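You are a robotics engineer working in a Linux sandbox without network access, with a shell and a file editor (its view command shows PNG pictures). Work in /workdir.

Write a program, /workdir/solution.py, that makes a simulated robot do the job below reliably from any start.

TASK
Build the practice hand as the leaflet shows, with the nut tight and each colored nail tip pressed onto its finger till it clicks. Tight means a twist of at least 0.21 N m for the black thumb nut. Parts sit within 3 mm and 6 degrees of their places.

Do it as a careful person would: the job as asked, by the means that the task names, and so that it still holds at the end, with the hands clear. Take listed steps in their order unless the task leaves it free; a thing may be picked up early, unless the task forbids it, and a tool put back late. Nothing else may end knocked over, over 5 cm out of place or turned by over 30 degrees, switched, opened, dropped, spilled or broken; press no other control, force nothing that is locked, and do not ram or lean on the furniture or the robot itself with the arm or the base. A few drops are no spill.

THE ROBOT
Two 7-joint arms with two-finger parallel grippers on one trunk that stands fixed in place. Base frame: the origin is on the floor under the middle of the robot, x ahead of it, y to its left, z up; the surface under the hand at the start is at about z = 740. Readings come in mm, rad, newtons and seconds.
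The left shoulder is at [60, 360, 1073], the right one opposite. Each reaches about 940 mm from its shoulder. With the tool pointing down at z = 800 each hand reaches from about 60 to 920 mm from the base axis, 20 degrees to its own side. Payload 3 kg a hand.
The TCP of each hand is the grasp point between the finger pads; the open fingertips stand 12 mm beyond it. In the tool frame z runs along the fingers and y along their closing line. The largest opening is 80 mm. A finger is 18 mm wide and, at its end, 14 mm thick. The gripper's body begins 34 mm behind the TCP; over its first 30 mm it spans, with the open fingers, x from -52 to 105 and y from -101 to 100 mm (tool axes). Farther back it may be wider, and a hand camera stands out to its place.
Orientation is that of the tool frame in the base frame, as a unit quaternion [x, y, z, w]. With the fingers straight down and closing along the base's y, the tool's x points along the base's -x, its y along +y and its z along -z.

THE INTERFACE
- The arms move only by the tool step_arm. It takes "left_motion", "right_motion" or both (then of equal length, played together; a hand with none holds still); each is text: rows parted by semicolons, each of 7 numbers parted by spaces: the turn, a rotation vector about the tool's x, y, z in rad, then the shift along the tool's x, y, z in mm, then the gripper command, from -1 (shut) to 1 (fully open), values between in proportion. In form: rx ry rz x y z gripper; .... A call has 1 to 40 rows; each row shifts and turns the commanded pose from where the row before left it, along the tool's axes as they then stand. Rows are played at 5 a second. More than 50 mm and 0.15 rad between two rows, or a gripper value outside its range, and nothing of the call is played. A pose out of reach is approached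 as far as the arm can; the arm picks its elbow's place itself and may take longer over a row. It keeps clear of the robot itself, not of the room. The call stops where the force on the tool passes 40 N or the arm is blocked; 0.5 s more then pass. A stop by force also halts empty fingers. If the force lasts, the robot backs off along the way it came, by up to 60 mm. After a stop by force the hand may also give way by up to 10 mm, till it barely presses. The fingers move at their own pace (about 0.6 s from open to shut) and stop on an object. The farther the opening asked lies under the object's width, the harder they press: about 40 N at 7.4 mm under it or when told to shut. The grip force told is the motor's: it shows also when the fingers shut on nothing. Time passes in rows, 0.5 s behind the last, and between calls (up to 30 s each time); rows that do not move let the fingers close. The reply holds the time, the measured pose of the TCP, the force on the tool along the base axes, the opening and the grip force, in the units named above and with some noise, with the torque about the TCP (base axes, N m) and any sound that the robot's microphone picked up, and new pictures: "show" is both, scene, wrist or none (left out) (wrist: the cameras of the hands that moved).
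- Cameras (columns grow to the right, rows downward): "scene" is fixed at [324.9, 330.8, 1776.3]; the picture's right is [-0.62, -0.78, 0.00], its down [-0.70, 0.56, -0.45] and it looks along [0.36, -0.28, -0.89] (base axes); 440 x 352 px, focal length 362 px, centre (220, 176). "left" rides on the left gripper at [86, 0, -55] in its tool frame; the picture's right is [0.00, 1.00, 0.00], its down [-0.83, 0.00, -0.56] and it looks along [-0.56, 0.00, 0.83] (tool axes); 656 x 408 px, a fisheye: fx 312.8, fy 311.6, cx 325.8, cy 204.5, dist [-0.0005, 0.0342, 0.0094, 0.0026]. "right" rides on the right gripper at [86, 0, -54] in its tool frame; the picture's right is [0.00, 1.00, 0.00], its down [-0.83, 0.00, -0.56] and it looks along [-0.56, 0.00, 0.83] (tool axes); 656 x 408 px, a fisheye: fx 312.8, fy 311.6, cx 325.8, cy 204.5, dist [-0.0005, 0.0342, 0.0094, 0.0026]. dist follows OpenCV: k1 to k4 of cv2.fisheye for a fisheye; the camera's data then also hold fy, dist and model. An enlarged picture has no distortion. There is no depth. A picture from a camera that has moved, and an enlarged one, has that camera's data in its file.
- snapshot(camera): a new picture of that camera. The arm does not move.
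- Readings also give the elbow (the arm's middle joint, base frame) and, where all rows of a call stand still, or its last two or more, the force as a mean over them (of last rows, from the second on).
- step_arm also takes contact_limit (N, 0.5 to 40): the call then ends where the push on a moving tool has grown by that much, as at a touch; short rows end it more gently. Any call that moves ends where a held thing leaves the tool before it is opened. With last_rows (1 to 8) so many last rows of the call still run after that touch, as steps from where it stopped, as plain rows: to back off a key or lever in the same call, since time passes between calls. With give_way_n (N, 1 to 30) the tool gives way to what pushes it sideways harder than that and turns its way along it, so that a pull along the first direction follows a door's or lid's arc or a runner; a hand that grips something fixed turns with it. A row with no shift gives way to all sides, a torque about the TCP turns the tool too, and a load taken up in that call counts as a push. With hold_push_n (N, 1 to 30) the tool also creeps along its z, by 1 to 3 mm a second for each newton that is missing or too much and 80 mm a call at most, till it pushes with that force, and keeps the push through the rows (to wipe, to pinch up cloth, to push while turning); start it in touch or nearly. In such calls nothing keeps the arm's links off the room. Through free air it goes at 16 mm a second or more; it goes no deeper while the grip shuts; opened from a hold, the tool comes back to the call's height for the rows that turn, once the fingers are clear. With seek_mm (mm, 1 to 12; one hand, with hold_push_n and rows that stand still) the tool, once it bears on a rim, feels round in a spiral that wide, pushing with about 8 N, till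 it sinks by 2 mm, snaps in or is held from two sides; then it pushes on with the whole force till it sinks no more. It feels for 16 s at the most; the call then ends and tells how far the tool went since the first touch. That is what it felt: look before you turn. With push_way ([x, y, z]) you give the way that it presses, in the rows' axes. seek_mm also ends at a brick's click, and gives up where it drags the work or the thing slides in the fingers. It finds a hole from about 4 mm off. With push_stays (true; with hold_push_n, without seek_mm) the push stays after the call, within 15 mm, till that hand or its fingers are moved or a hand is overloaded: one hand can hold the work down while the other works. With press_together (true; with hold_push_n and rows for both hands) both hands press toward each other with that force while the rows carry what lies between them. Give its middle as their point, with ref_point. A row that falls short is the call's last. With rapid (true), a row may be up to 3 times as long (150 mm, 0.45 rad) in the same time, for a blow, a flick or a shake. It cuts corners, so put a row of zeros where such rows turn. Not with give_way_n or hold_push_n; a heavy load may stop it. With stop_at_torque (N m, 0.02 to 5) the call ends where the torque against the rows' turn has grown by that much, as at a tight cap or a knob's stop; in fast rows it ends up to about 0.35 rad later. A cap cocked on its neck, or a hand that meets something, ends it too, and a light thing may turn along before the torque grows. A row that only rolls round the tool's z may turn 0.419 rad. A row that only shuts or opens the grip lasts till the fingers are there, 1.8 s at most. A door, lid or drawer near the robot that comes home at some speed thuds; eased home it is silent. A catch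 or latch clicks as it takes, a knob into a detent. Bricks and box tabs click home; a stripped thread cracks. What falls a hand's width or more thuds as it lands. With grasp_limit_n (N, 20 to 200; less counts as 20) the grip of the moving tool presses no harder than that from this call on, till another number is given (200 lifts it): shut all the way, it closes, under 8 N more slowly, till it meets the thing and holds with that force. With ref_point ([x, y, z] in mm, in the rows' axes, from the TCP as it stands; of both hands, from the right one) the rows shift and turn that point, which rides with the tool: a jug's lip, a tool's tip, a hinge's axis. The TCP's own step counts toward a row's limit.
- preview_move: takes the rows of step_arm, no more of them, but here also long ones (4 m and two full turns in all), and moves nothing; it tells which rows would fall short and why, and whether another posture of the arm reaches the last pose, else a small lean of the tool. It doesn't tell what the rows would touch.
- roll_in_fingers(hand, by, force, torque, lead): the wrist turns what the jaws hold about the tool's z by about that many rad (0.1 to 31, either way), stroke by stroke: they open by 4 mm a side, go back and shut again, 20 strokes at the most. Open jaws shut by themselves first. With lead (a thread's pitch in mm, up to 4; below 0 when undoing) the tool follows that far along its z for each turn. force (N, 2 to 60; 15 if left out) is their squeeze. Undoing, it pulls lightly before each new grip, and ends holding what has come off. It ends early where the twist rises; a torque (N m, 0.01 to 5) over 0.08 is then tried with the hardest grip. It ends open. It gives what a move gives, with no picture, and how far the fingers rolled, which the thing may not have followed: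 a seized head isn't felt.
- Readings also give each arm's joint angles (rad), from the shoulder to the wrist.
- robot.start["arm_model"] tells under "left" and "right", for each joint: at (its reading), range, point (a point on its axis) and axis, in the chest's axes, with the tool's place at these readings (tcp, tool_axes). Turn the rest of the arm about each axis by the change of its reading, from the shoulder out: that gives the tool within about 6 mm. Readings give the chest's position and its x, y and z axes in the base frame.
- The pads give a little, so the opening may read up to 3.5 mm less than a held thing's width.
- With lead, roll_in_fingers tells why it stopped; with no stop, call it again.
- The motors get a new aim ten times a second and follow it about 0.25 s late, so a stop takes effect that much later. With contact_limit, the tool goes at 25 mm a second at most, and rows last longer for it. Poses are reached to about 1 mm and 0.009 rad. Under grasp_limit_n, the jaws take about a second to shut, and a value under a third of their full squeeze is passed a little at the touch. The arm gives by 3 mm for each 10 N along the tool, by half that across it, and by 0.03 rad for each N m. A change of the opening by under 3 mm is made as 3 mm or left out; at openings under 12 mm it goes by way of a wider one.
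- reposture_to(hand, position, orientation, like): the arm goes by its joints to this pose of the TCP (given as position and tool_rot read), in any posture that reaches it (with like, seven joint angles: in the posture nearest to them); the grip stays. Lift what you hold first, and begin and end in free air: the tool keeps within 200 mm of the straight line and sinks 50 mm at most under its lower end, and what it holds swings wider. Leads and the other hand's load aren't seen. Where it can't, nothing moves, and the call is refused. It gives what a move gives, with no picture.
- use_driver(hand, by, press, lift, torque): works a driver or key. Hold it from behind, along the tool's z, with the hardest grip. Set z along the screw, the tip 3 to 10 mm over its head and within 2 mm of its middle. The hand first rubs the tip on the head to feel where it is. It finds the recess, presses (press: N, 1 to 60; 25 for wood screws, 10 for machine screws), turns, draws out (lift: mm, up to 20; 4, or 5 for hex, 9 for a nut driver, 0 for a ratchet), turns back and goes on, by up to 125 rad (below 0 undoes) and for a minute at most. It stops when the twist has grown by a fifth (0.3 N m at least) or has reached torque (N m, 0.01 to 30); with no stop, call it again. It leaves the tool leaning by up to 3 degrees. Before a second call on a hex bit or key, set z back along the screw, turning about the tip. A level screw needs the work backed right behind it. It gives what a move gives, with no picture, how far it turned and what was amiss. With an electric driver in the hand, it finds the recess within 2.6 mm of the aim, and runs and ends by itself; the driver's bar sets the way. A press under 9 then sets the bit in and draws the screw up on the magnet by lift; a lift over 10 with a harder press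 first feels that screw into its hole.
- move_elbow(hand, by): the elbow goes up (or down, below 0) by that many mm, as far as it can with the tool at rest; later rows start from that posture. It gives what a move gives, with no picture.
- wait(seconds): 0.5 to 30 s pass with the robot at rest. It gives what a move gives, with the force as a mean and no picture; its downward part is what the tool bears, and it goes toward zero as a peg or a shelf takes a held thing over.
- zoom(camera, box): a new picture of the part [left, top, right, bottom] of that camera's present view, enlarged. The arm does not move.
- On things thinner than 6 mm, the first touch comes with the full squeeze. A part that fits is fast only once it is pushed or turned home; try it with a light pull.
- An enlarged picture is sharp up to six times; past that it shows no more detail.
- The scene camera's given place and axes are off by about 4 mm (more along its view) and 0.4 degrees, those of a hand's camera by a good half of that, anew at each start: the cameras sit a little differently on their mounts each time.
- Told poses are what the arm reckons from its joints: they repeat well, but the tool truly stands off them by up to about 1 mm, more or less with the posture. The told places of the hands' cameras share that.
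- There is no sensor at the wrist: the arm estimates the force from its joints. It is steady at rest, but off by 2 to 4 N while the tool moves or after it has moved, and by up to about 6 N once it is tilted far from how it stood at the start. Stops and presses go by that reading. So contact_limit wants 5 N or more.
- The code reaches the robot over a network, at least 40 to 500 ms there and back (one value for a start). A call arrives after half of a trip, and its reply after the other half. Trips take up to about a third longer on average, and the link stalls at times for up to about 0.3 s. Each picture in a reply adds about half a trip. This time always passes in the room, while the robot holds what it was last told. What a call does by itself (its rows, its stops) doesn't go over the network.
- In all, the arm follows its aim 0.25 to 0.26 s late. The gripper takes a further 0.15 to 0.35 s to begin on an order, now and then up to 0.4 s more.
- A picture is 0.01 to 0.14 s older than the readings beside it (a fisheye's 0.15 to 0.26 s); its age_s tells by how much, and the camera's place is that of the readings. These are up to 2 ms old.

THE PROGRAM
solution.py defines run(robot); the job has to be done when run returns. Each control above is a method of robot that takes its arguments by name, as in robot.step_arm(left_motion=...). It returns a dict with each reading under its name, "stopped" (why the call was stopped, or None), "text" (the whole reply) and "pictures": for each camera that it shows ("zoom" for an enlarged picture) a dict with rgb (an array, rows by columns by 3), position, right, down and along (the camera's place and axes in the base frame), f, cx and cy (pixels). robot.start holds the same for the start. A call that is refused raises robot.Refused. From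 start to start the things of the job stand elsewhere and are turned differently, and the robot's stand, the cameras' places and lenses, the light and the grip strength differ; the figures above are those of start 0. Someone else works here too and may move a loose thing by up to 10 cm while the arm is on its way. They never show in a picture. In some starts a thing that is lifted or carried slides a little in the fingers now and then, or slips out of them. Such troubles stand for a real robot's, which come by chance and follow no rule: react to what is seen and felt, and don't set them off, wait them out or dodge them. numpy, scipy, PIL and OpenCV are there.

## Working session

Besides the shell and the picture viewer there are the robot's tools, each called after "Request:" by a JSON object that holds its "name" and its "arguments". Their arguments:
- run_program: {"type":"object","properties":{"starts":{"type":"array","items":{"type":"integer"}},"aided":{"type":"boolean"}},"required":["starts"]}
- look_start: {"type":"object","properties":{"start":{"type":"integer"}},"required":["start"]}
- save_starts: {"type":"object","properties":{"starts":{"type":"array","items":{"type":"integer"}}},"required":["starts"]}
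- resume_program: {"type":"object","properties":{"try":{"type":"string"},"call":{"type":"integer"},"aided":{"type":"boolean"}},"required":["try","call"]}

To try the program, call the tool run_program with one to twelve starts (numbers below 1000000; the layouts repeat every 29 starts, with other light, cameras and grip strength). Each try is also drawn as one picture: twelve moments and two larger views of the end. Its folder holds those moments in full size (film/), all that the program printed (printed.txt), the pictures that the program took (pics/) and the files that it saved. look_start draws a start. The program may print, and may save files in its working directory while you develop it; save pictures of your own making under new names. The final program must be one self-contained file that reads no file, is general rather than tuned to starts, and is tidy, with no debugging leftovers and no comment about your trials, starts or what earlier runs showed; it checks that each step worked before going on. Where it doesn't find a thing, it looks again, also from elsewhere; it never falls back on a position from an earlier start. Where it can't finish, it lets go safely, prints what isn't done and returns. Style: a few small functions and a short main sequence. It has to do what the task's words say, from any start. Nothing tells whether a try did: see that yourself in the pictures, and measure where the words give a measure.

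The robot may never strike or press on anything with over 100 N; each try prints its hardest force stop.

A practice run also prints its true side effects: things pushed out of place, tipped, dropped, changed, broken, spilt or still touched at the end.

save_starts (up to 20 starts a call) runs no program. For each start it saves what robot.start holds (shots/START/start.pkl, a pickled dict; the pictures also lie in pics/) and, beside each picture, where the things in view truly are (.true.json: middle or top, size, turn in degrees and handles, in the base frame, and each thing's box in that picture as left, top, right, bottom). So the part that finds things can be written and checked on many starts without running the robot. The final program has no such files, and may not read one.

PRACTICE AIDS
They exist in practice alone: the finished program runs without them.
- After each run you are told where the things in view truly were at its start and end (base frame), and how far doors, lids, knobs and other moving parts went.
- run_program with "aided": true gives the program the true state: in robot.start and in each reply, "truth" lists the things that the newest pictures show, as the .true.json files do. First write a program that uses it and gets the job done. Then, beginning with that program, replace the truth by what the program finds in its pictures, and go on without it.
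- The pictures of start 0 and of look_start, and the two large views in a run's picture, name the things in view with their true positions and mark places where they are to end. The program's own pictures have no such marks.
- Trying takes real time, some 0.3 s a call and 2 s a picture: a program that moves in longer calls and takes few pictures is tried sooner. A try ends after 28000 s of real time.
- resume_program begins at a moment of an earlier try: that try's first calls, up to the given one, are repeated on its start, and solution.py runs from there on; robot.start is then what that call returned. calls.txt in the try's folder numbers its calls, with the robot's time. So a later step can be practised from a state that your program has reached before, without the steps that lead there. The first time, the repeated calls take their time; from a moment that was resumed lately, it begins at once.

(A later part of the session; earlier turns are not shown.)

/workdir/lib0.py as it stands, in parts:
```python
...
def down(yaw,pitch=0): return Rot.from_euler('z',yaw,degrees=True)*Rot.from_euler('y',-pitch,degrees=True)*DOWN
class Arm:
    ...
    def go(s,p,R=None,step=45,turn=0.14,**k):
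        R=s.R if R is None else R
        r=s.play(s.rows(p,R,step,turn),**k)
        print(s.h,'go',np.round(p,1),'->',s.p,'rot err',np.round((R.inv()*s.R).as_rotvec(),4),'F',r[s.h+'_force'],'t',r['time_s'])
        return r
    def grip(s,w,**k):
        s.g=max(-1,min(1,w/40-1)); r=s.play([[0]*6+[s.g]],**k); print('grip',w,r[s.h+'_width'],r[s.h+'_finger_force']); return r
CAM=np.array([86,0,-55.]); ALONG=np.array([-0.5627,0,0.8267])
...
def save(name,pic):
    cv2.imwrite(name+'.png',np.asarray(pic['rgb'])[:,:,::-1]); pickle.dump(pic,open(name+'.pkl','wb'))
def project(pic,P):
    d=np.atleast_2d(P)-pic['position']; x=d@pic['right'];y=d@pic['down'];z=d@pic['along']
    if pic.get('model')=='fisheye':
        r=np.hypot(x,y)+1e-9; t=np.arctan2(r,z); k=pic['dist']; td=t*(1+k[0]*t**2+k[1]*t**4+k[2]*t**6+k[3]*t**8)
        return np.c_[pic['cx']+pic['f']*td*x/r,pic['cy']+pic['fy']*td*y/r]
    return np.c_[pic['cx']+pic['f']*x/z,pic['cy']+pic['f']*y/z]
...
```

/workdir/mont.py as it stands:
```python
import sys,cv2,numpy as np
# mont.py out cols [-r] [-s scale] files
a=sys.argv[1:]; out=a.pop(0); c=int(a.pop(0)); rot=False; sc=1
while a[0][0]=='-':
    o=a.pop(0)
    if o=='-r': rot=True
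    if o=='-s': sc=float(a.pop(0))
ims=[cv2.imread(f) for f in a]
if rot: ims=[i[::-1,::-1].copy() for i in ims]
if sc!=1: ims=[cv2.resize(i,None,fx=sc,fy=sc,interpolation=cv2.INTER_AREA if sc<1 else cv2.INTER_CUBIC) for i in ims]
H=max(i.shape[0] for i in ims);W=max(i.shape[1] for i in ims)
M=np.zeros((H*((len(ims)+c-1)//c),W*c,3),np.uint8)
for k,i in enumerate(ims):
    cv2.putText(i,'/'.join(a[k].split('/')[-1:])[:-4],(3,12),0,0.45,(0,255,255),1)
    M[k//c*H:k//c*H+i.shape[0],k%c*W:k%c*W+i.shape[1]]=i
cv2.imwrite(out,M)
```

View /workdir/v/m.png

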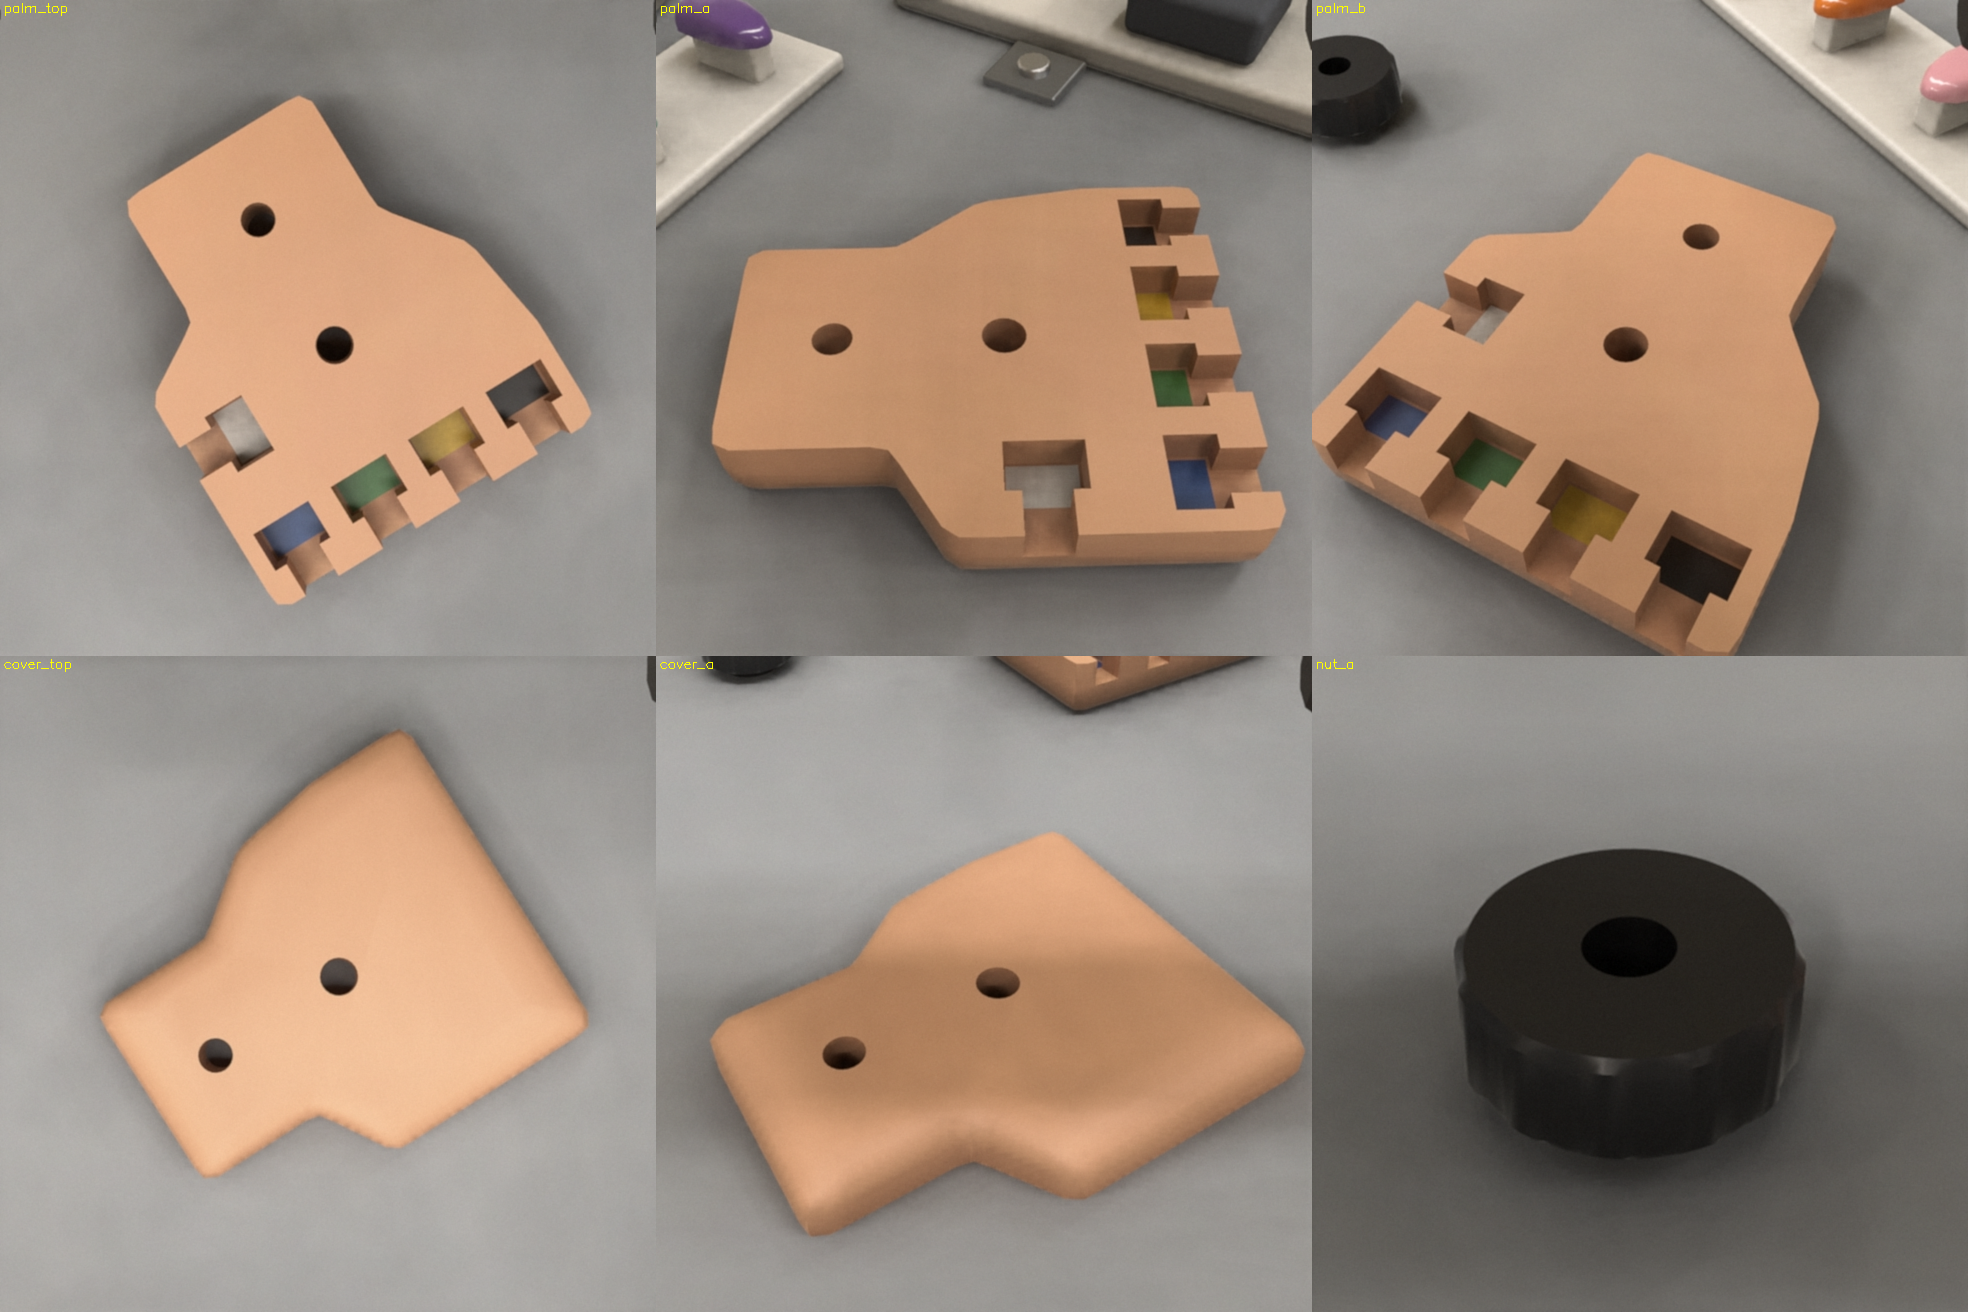

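View /workdir/v/m2.png

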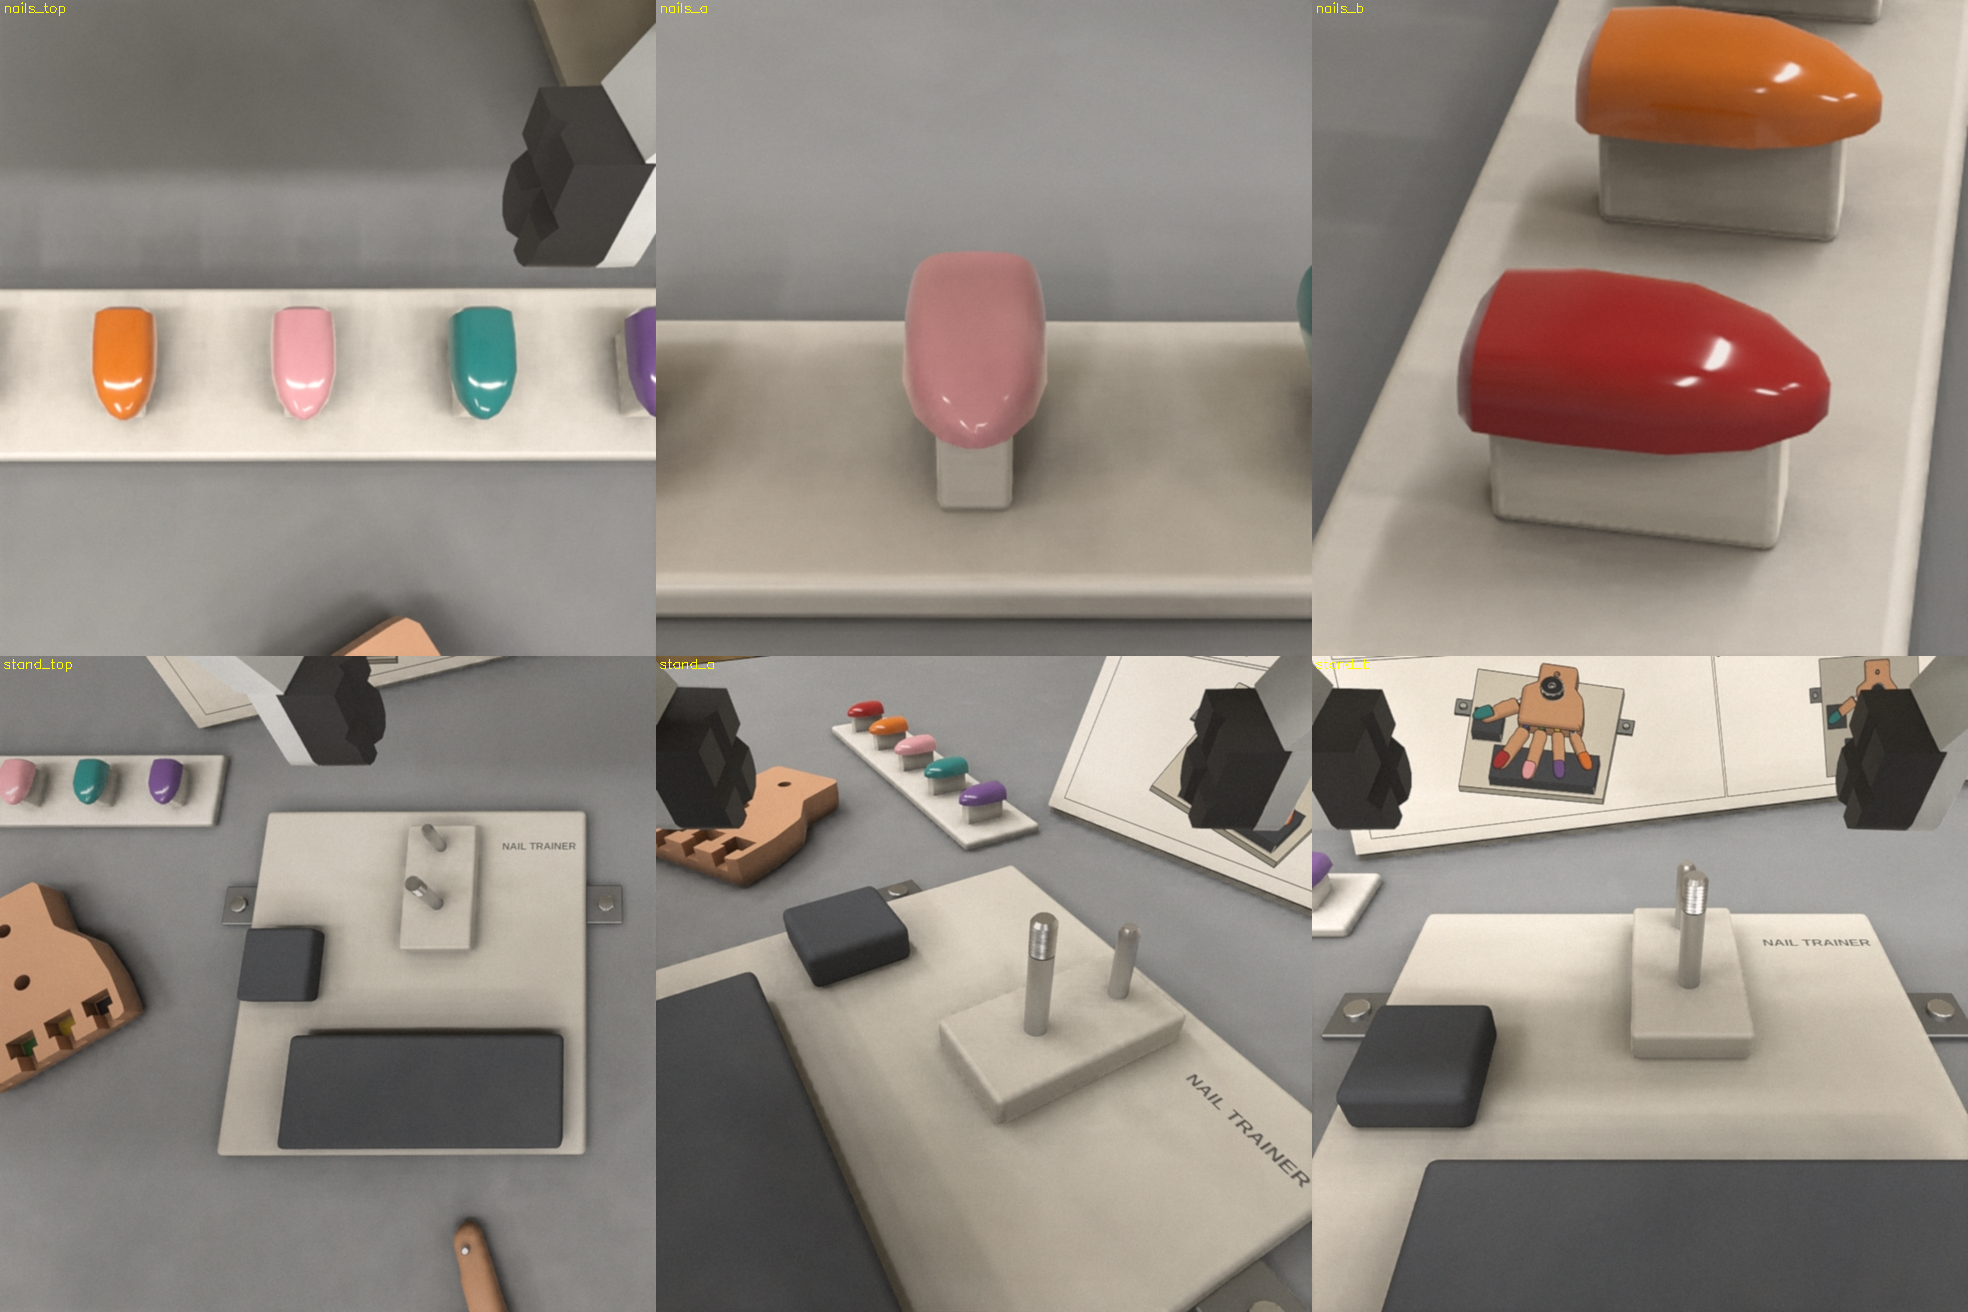

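View /workdir/v/m3.png

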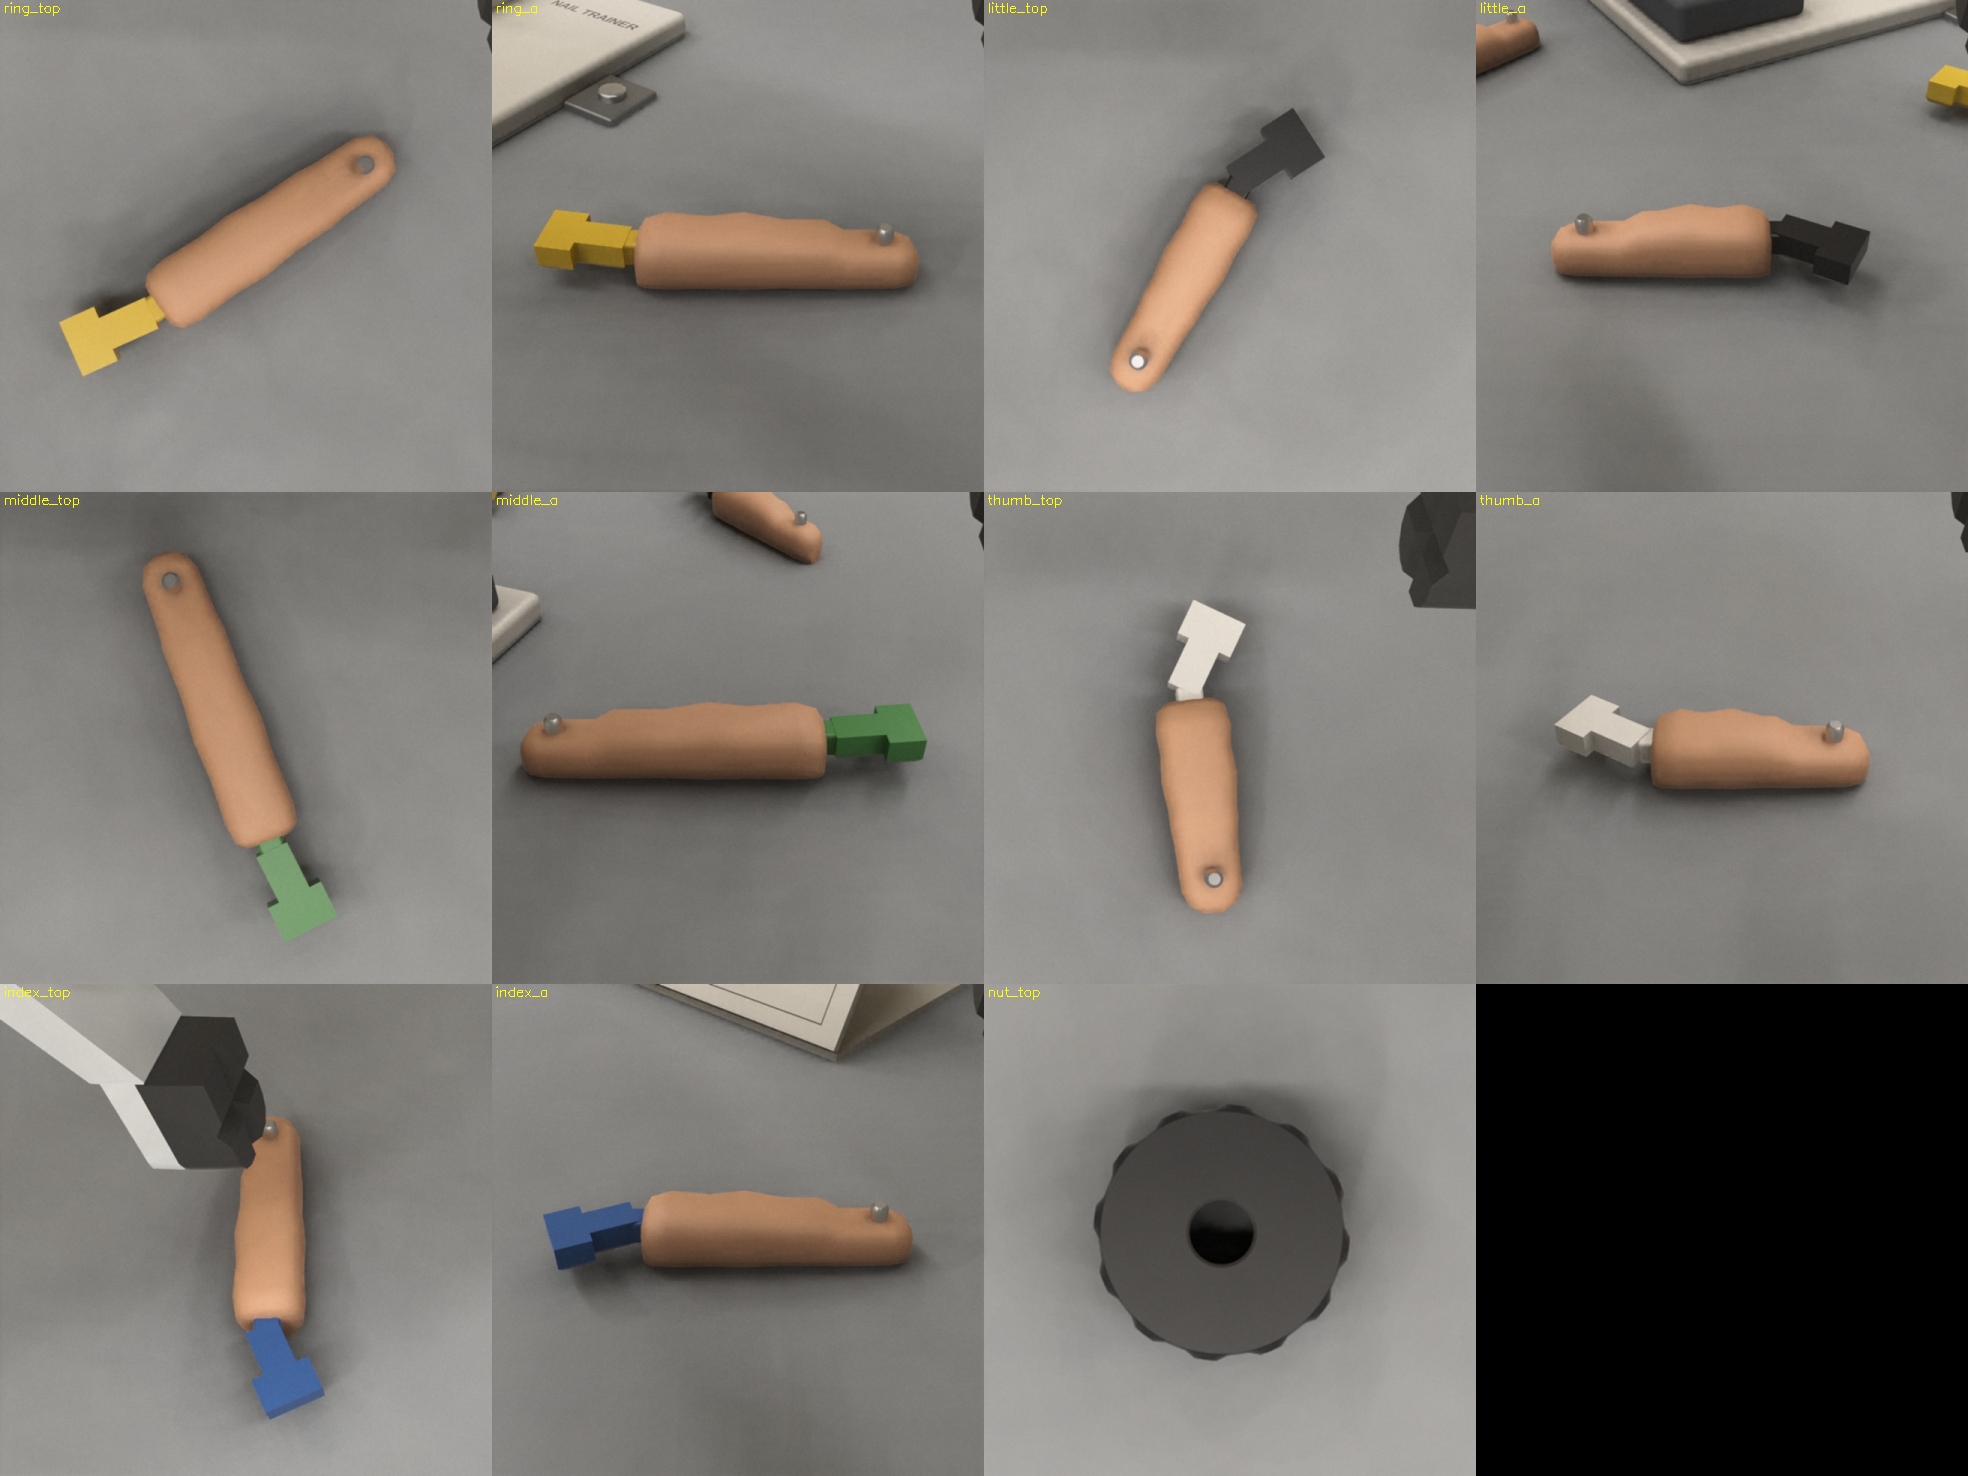

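```bash
cd /workdir; cat > tools.py <<'E'
import numpy as np, cv2, pickle, json
from scipy.spatial.transform import Rotation as Rot
from lib0 import project
def load(f): return pickle.load(open(f,'rb'))
def ortho(pic,c,z,half,ppm,yaw=0,grid=10):
    # picture: right = local x, up = local y
    n=int(2*half*ppm); u=(np.arange(n)+.5)/ppm-half
    X,Y=np.meshgrid(u,-u); a=np.radians(yaw)
    P=np.c_[(c[0]+X*np.cos(a)-Y*np.sin(a)).ravel(),(c[1]+X*np.sin(a)+Y*np.cos(a)).ravel(),np.full(n*n,z)]
    q=project(pic,P).astype(np.float32).reshape(n,n,2)-0.5
    im=cv2.remap(np.ascontiguousarray(pic['rgb'][:,:,::-1]),q[...,0],q[...,1],cv2.INTER_CUBIC)
    if grid:
        ov=im.copy()
        for k in np.arange(-(half//grid)*grid,half,grid):
            p=int((k+half)*ppm); cv2.line(ov,(p,0),(p,n),(255,255,0),1); cv2.line(ov,(0,n-p),(n,n-p),(255,255,0),1)
        im=cv2.addWeighted(im,.75,ov,.25,0)
        for k in np.arange(-(half//grid)*grid,half,grid):
            p=int((k+half)*ppm); cv2.putText(im,'%d'%k,(p-8,n-4),0,.35,(0,255,255),1); cv2.putText(im,'%d'%k,(1,n-p+4),0,.35,(0,255,255),1)
    return im
def ray(pic,uv):
    uv=np.atleast_2d(uv); d=((uv[:,:1]-pic['cx'])*pic['right']+(uv[:,1:]-pic['cy'])*pic['down'])/pic['f']+pic['along']; return d/np.linalg.norm(d,axis=1)[:,None]
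def tri(obs):
    A=0;b=0
    for pic,uv in obs:
        d=ray(pic,uv)[0]; M=np.eye(3)-np.outer(d,d); A=A+M; b=b+M@pic['position']
    X=np.linalg.solve(A,b); return X,[np.round(np.linalg.norm(np.cross(ray(p,uv)[0],X-p['position'])),2) for p,uv in obs]
E
python - <<'E'
from tools import *
d='runs/004_start0/'
P={n:load(d+n+'.pkl') for n in ['stand_top','stand_a','stand_b','palm_top','cover_top']}
def f(n,u,v):
    k={'stand_top':0,'stand_a':1,'stand_b':2}[n]; return P[n],(656-(u-656*k),656-(v-656))
for name,o in dict(plate_far_left=[f('stand_top',269,812),f('stand_a',1011,866),f('stand_b',1428,914)],
  plate_far_right=[f('stand_top',586,812),f('stand_b',1866,914)],
  stud_top=[f('stand_top',412,883),f('stand_a',1044,916),f('stand_b',1696,874)],
  stud_foot=[f('stand_top',435,902),f('stand_a',1035,1029),f('stand_b',1690,983)],
  pin_top=[f('stand_top',427,829),f('stand_a',1130,927),f('stand_b',1687,867)],
  pin_foot=[f('stand_top',441,845),f('stand_a',1118,993)],
  block_near_right=[f('stand_top',471,949),f('stand_a',1000,1103),f('stand_b',1751,1039)],
  block_near_left=[f('stand_top',401,949),f('stand_a',941,1021),f('stand_b',1632,1039)],
  block_far_right=[f('stand_top',475,826),f('stand_a',1183,1017),f('stand_b',1729,909)],
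  tpad_far_left=[f('stand_top',247,929),f('stand_a',875,887),f('stand_b',1382,1007)],
  tpad_near_right=[f('stand_top',312,1000),f('stand_a',812,962),f('stand_b',1477,1100)],
  pad_far_left=[f('stand_top',292,1036),f('stand_a',755,973),f('stand_b',1430,1161)],
  boltL=[f('stand_top',238,904),f('stand_a',897,889),f('stand_b',1357,1007)],
  boltR=[f('stand_top',606,903),f('stand_b',1940,1007)],
  ).items():
    X,e=tri(o); print(name,np.round(X,1),e)
a=ortho(P['palm_top'],[651,340],758,60,8,-58); b=ortho(P['cover_top'],[454,380],753,60,8,32)
cv2.imwrite('v/m.png',np.hstack([a,b]))
E
```

```text
plate_far_left [750.4 222.9 747.4] [np.float64(0.93), np.float64(1.83), np.float64(1.09)]
plate_far_right [751.1  29.8 747.2] [np.float64(1.26), np.float64(1.26)]
stud_top [689.5 112.7 803.6] [np.float64(0.73), np.float64(0.92), np.float64(1.02)]
stud_foot [690.1 113.  760.2] [np.float64(0.97), np.float64(1.61), np.float64(0.82)]
pin_top [723.6 112.9 786.9] [np.float64(0.83), np.float64(0.79), np.float64(0.37)]
pin_foot [725.1 113.6 757.5] [np.float64(0.86), np.float64(0.86)]
block_near_right [664.8  93.7 758.5] [np.float64(1.38), np.float64(0.58), np.float64(1.51)]
block_near_left [664.9 131.8 758.8] [np.float64(0.76), np.float64(0.4), np.float64(1.05)]
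block_far_right [736.1  93.7 759.3] [np.float64(0.65), np.float64(1.69), np.float64(1.23)]
tpad_far_left [675.6 214.3 762.8] [np.float64(0.77), np.float64(0.95), np.float64(0.7)]
tpad_near_right [636.4 173.9 765.5] [np.float64(0.51), np.float64(0.47), np.float64(0.5)]
pad_far_left [618.4 182.6 763. ] [np.float64(0.34), np.float64(1.27), np.float64(1.1)]
boltL [693.2 233.8 745.8] [np.float64(0.64), np.float64(1.41), np.float64(0.83)]
boltR [694.5  18.1 744.5] [np.float64(1.31), np.float64(1.31)]
```

View /workdir/v/m.png

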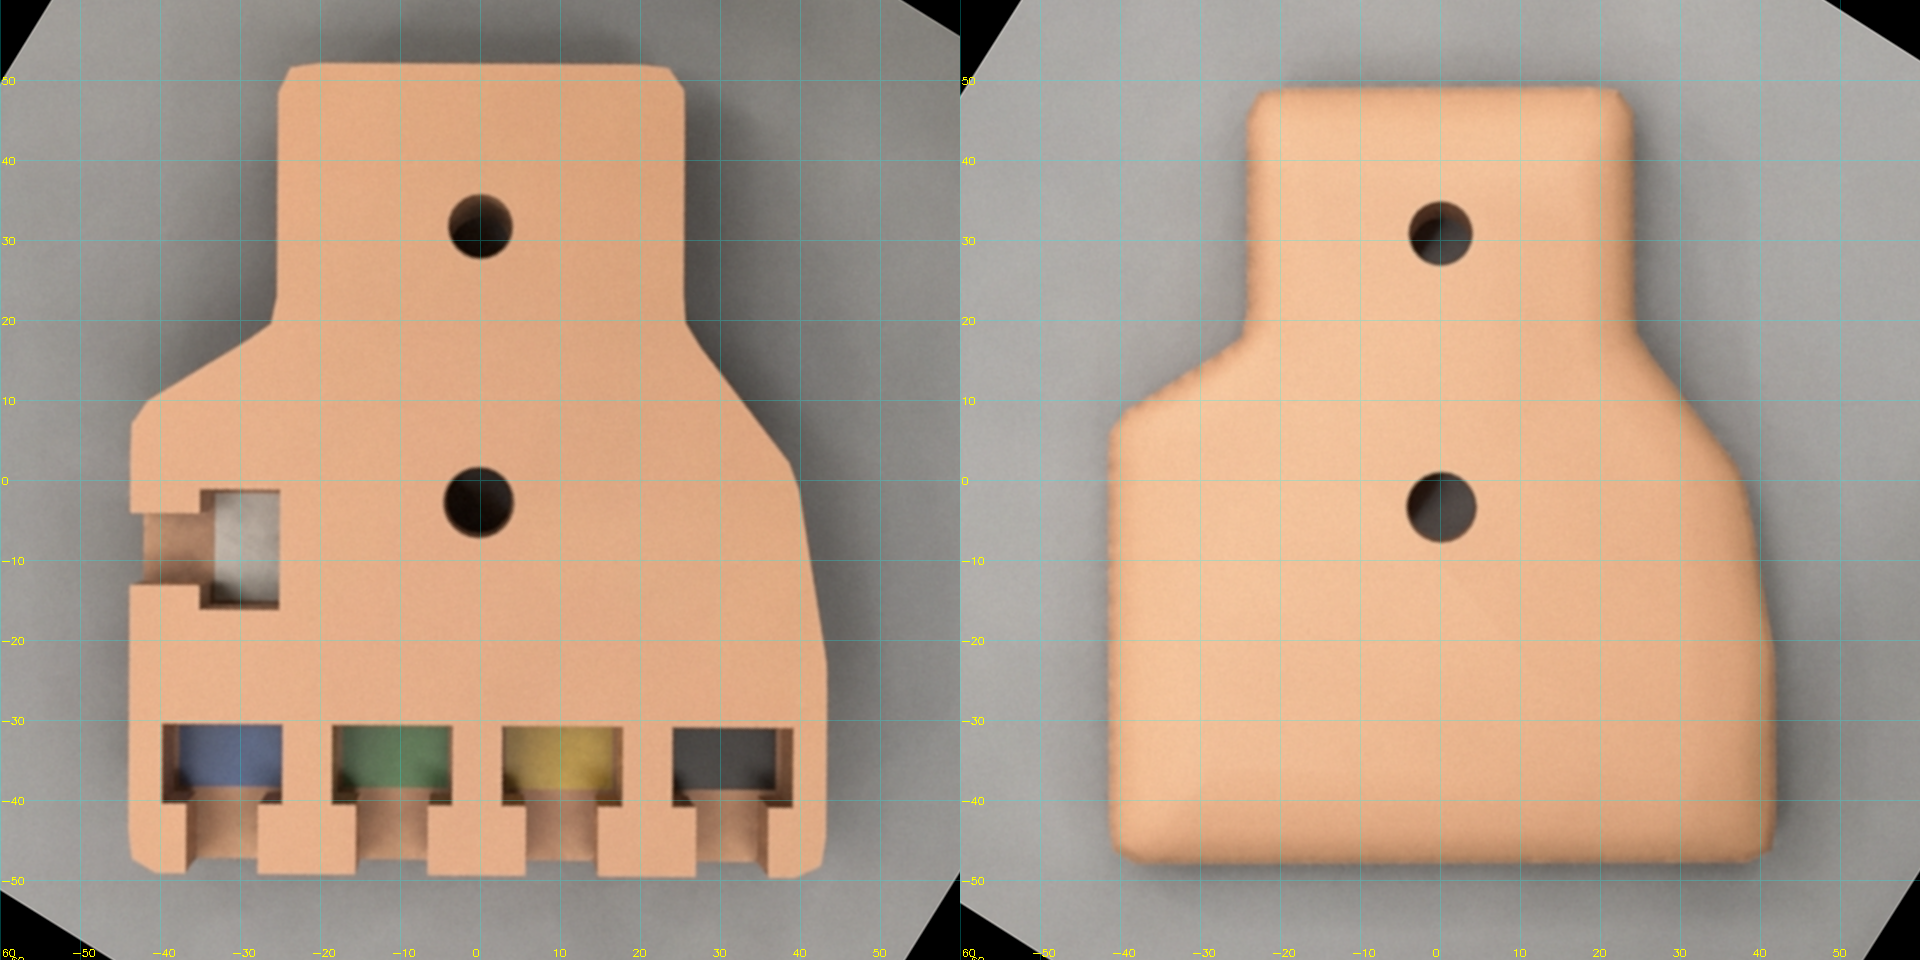

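```bash
cd /workdir; cat >> lib0.py <<'E'
def shoot(arm,P,half,name):
    st=arm.r.start; h=arm.h; p0=st['pictures'][h]; R0=Rot.from_quat(st[h+'_tool_rot']); T=arm.R*R0.inv()
    pic=dict(p0,position=arm.p+T.apply(p0['position']-np.array(st[h+'_position'])),**{k:T.apply(p0[k]) for k in ('right','down','along')})
    u,v=project(pic,P)[0]; hh=half/np.linalg.norm(np.array(P)-pic['position'])*pic['f']
    z=arm.r.zoom(camera=h,box=[float(max(0,u-hh)),float(max(0,v-hh)),float(min(656,u+hh)),float(min(408,v+hh))])['pictures']['zoom']
    z['tcp']=arm.p; z['rot']=arm.R.as_quat(); z['hand']=h; z['width']=arm.last[h+'_width']; z['joints']=arm.last[h+'_joint angles']; save(name,z); return z
E
cat > exp1.py <<'E'
def run(robot):
    L=Arm(robot,'left');Rr=Arm(robot,'right')
    def shot(a,P,dist,yaw,pitch,half,name):
        R=down(yaw,pitch); p=np.array(P)-R.apply(ALONG)*dist-R.apply(CAM)
        if np.linalg.norm(p-a.p)>90: a.go([*a.p[:2],880]); a.go([*p[:2],880],R)
        a.go(p,R); a.last=robot.wait(seconds=0.5); shoot(a,P,half,name)
    for w in (80,50,20,0):
        L.grip(w); L.last=robot.wait(seconds=0.5)
        shoot(L,L.p+L.R.apply([0,w/2+5,0]),25,'jawL%d_p'%w)
        shoot(L,L.p+L.R.apply([0,-w/2-5,0]),25,'jawL%d_m'%w)
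    L.grip(80)
    for y in (0,-60,-120,-170,-90,30,90): shot(L,[651,340,758],170,y,0,62,'palm_%d'%y)
    for y in (90,0,-90,-170): shot(L,[627,461,750],150,y,5,30,'nut_%d'%y)
    for y in (-170,-90,0,90): shot(L,[454,380,750],170,y,0,62,'cover_%d'%y)
    for y in (90,45,0,-45,-90,-135,-180): shot(L,[768,415,762],150,y,10,27,'nail_%d'%y)
    for y in (-180,-135,-90,-45,0,45): shot(L,[690,113,775],190,y,0,60,'standL_%d'%y); shoot(L,[660,125,760],130,'standLw_%d'%y)
    L.go([500,400,1000],down(0))
    for y in (-45,0,45,90,135,180): shot(Rr,[690,113,775],190,y,0,60,'standR_%d'%y); shoot(Rr,[660,125,760],130,'standRw_%d'%y)
    for k,(n,P,y0) in enumerate([('ring',[648,-68,749],35),('little',[518,-66,749],60),('middle',[476,71,749],21),('thumb',[714,-290,749],4),('index',[836,-197,749],-32)]):
        for y in [y0-90,y0,y0+90,(y0+180 if y0<20 else y0+135)][::1 if k%2 else -1]:
            shot(Rr,P,160,max(y,-100),0,52,n+'_%d'%y)
E
cat lib0.py exp1.py > solution.py
```

```text
(no output)
```

Request:
{"name": "run_program", "arguments": {"starts": [0]}}

```text
start 0: the program ran to its end; ended at 246 s after 214 calls; force stops 0; side effects: none; picture: runs/005_start0/film.png
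truly, at the start (base frame, mm): practice hand palm middle [651.0, 340.0, 749.0], turned -58.0 degrees; practice hand cover middle [454.0, 380.0, 746.0], turned 32.0 degrees; practice thumb middle [714.0, -290.0, 749.0], turned -86.0 degrees; practice index finger middle [836.0, -197.0, 749.0], turned 58.0 degrees; practice middle finger middle [476.0, 71.0, 749.0], turned 111.0 degrees; practice ring finger middle [648.0, -68.0, 749.0], turned 35.0 degrees; practice little finger middle [518.0, -66.0, 749.0], turned -120.0 degrees; black thumb nut middle [627.0, 461.0, 748.0], turned -142.0 degrees; teal nail tip middle [768.0, 325.0, 762.0], turned -90.0 degrees; red nail tip middle [768.0, 460.0, 762.0], turned -90.0 degrees; pink nail tip middle [768.0, 370.0, 762.0], turned -90.0 degrees; purple nail tip middle [768.0, 280.0, 762.0], turned -90.0 degrees; orange nail tip middle [768.0, 415.0, 762.0], turned -90.0 degrees; leaflet middle [961.0, 100.0, 873.0], turned -75.0 degrees
truly, at the end (base frame, mm): practice hand palm middle [651.0, 340.0, 749.0], turned -58.0 degrees; practice hand cover middle [454.0, 380.0, 746.0], turned 32.0 degrees; practice thumb middle [714.0, -290.0, 749.0], turned -86.0 degrees; practice index finger middle [836.0, -197.0, 749.0], turned 58.0 degrees; practice middle finger middle [476.0, 71.0, 749.0], turned 111.0 degrees; practice ring finger middle [648.0, -68.0, 749.0], turned 35.0 degrees; practice little finger middle [518.0, -66.0, 749.0], turned -120.0 degrees; black thumb nut middle [627.0, 461.0, 748.0], turned -142.0 degrees; teal nail tip middle [768.0, 325.0, 762.0], turned -90.0 degrees; red nail tip middle [768.0, 460.0, 762.0], turned -90.0 degrees; pink nail tip middle [768.0, 370.0, 762.0], turned -90.0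 degrees; purple nail tip middle [768.0, 280.0, 762.0], turned -90.0 degrees; orange nail tip middle [768.0, 415.0, 762.0], turned -90.0 degrees; acrylic powder jar middle [1035.0, -300.0, 767.0], turned -107.0 degrees; nail primer bottle middle [1055.0, -380.0, 802.0], turned -76.0 degrees; leaflet middle [961.0, 100.0, 873.0], turned -75.0 degrees
.9 -63.9 826.4] rot err [0.0024 0.0014 0.0003] F [0.1, -2.1, -0.7] t 175.3
right go [516.  -69.5 826.3] -> [516.2 -69.6 826.6] rot err [ 0.0035  0.002  -0.    ] F [0.7, 0.9, -0.7] t 179.7
right go [521.5 -68.  826.3] -> [522.  -68.3 826.4] rot err [-0.004  -0.0072  0.0003] F [1.1, -1.2, -0.7] t 184.2
right go [521.9 -65.  826.3] -> [522.1 -65.2 826.1] rot err [-0.001   0.0079 -0.0011] F [0.7, 0.7, 0.0] t 187.5
right go [522.1 -65.4 880. ] -> [521.9 -65.2 879.8] rot err [-0.0003  0.002  -0.002 ] F [2.1, -0.7, -1.4] t 189.9
right go [479.7  69.4 880. ] -> [479.9  69.2 880.1] rot err [-0.0028 -0.0035  0.0041] F [3.0, -0.9, 0.4] t 191.6
right go [479.7  69.4 826.3] -> [479.8  70.2 827.3] rot err [ 0.0055 -0.0032 -0.008 ] F [1.3, -0.4, 0.8] t 192.6
right go [477.4  67.2 826.3] -> [476.8  67.1 826.1] rot err [0.005  0.0038 0.0067] F [4.4, 0.0, 0.0] t 195.9
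right go [472.2  69.6 826.3] -> [473.3  69.7 826.5] rot err [-0.0043  0.0012  0.0023] F [3.0, 0.2, -0.7] t 200.4
right go [474.6  74.8 826.3] -> [473.9  74.8 826.1] rot err [ 0.0033 -0.0023  0.0011] F [1.7, -0.8, -1.7] t 204.8
right go [474.1  74.7 880. ] -> [474.1  73.9 880.8] rot err [-0.0016  0.0011  0.    ] F [3.1, -1.2, -2.7] t 207.3
right go [ 713.7 -286.   880. ] -> [ 713.2 -284.8  879.1] rot err [-0.0001  0.0028  0.0019] F [1.0, -1.4, -0.7] t 210.8
right go [ 713.7 -286.   826.3] -> [ 713.  -287.1  826.5] rot err [-0.0001  0.0028  0.0033] F [1.7, -0.8, 0.0] t 212.6
right go [ 710.  -290.3  826.3] -> [ 710.3 -290.   826.9] rot err [ 0.0081 -0.0017 -0.0062] F [1.8, -0.1, -0.5] t 217.0
right go [ 714.3 -294.   826.3] -> [ 714.7 -293.8  826.4] rot err [-0.0012 -0.0071 -0.0023] F [2.4, 0.2, 0.1] t 221.6
right go [ 718.  -289.7  826.3] -> [ 717.3 -289.9  826.1] rot err [-0.0059 -0.0042 -0.0062] F [1.6, -1.1, -1.2] t 226.0
right go [ 717.5 -289.9  880. ] -> [ 717.1 -290.2  880.2] rot err [0. 0. 0.] F [1.2, -1.4, -2.1] t 228.4
right go [ 839.4 -199.1  880. ] -> [ 839.8 -198.3  880.1] rot err [-0.      0.      0.0028] F [2.3, -1.1, 0.2] t 230.2
right go [ 839.4 -199.1  826.3] -> [ 839.7 -199.8  827.1] rot err [0.0025 0.0014 0.0008] F [1.0, -0.3, 0.6] t 231.3
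right go [ 833.9 -200.4  826.3] -> [ 834.2 -200.8  827.2] rot err [-0.0008 -0.0027 -0.0027] F [1.4, -3.9, -0.2] t 235.9
right go [ 832.6 -194.9  826.3] -> [ 832.1 -194.8  825.9] rot err [-0.0033  0.003   0.0091] F [2.2, -0.5, -1.9] t 240.3
right go [ 836.7 -193.   826.3] -> [ 837.2 -193.3  825.9] rot err [-0.0002 -0.0028  0.0096] F [1.8, 0.3, -0.1] t 244.4
```

```bash
cd /workdir; d=runs/005_start0; grep -v "^$" $d/printed.txt | awk '{print}' | grep -c go; grep -i "stopped" $d/printed.txt; python mont.py v/m.png 4 -r -s 0.75 $d/jawL{80,50,20,0}_p.png $d/jawL{80,50,20,0}_m.png
```

```text
77
```

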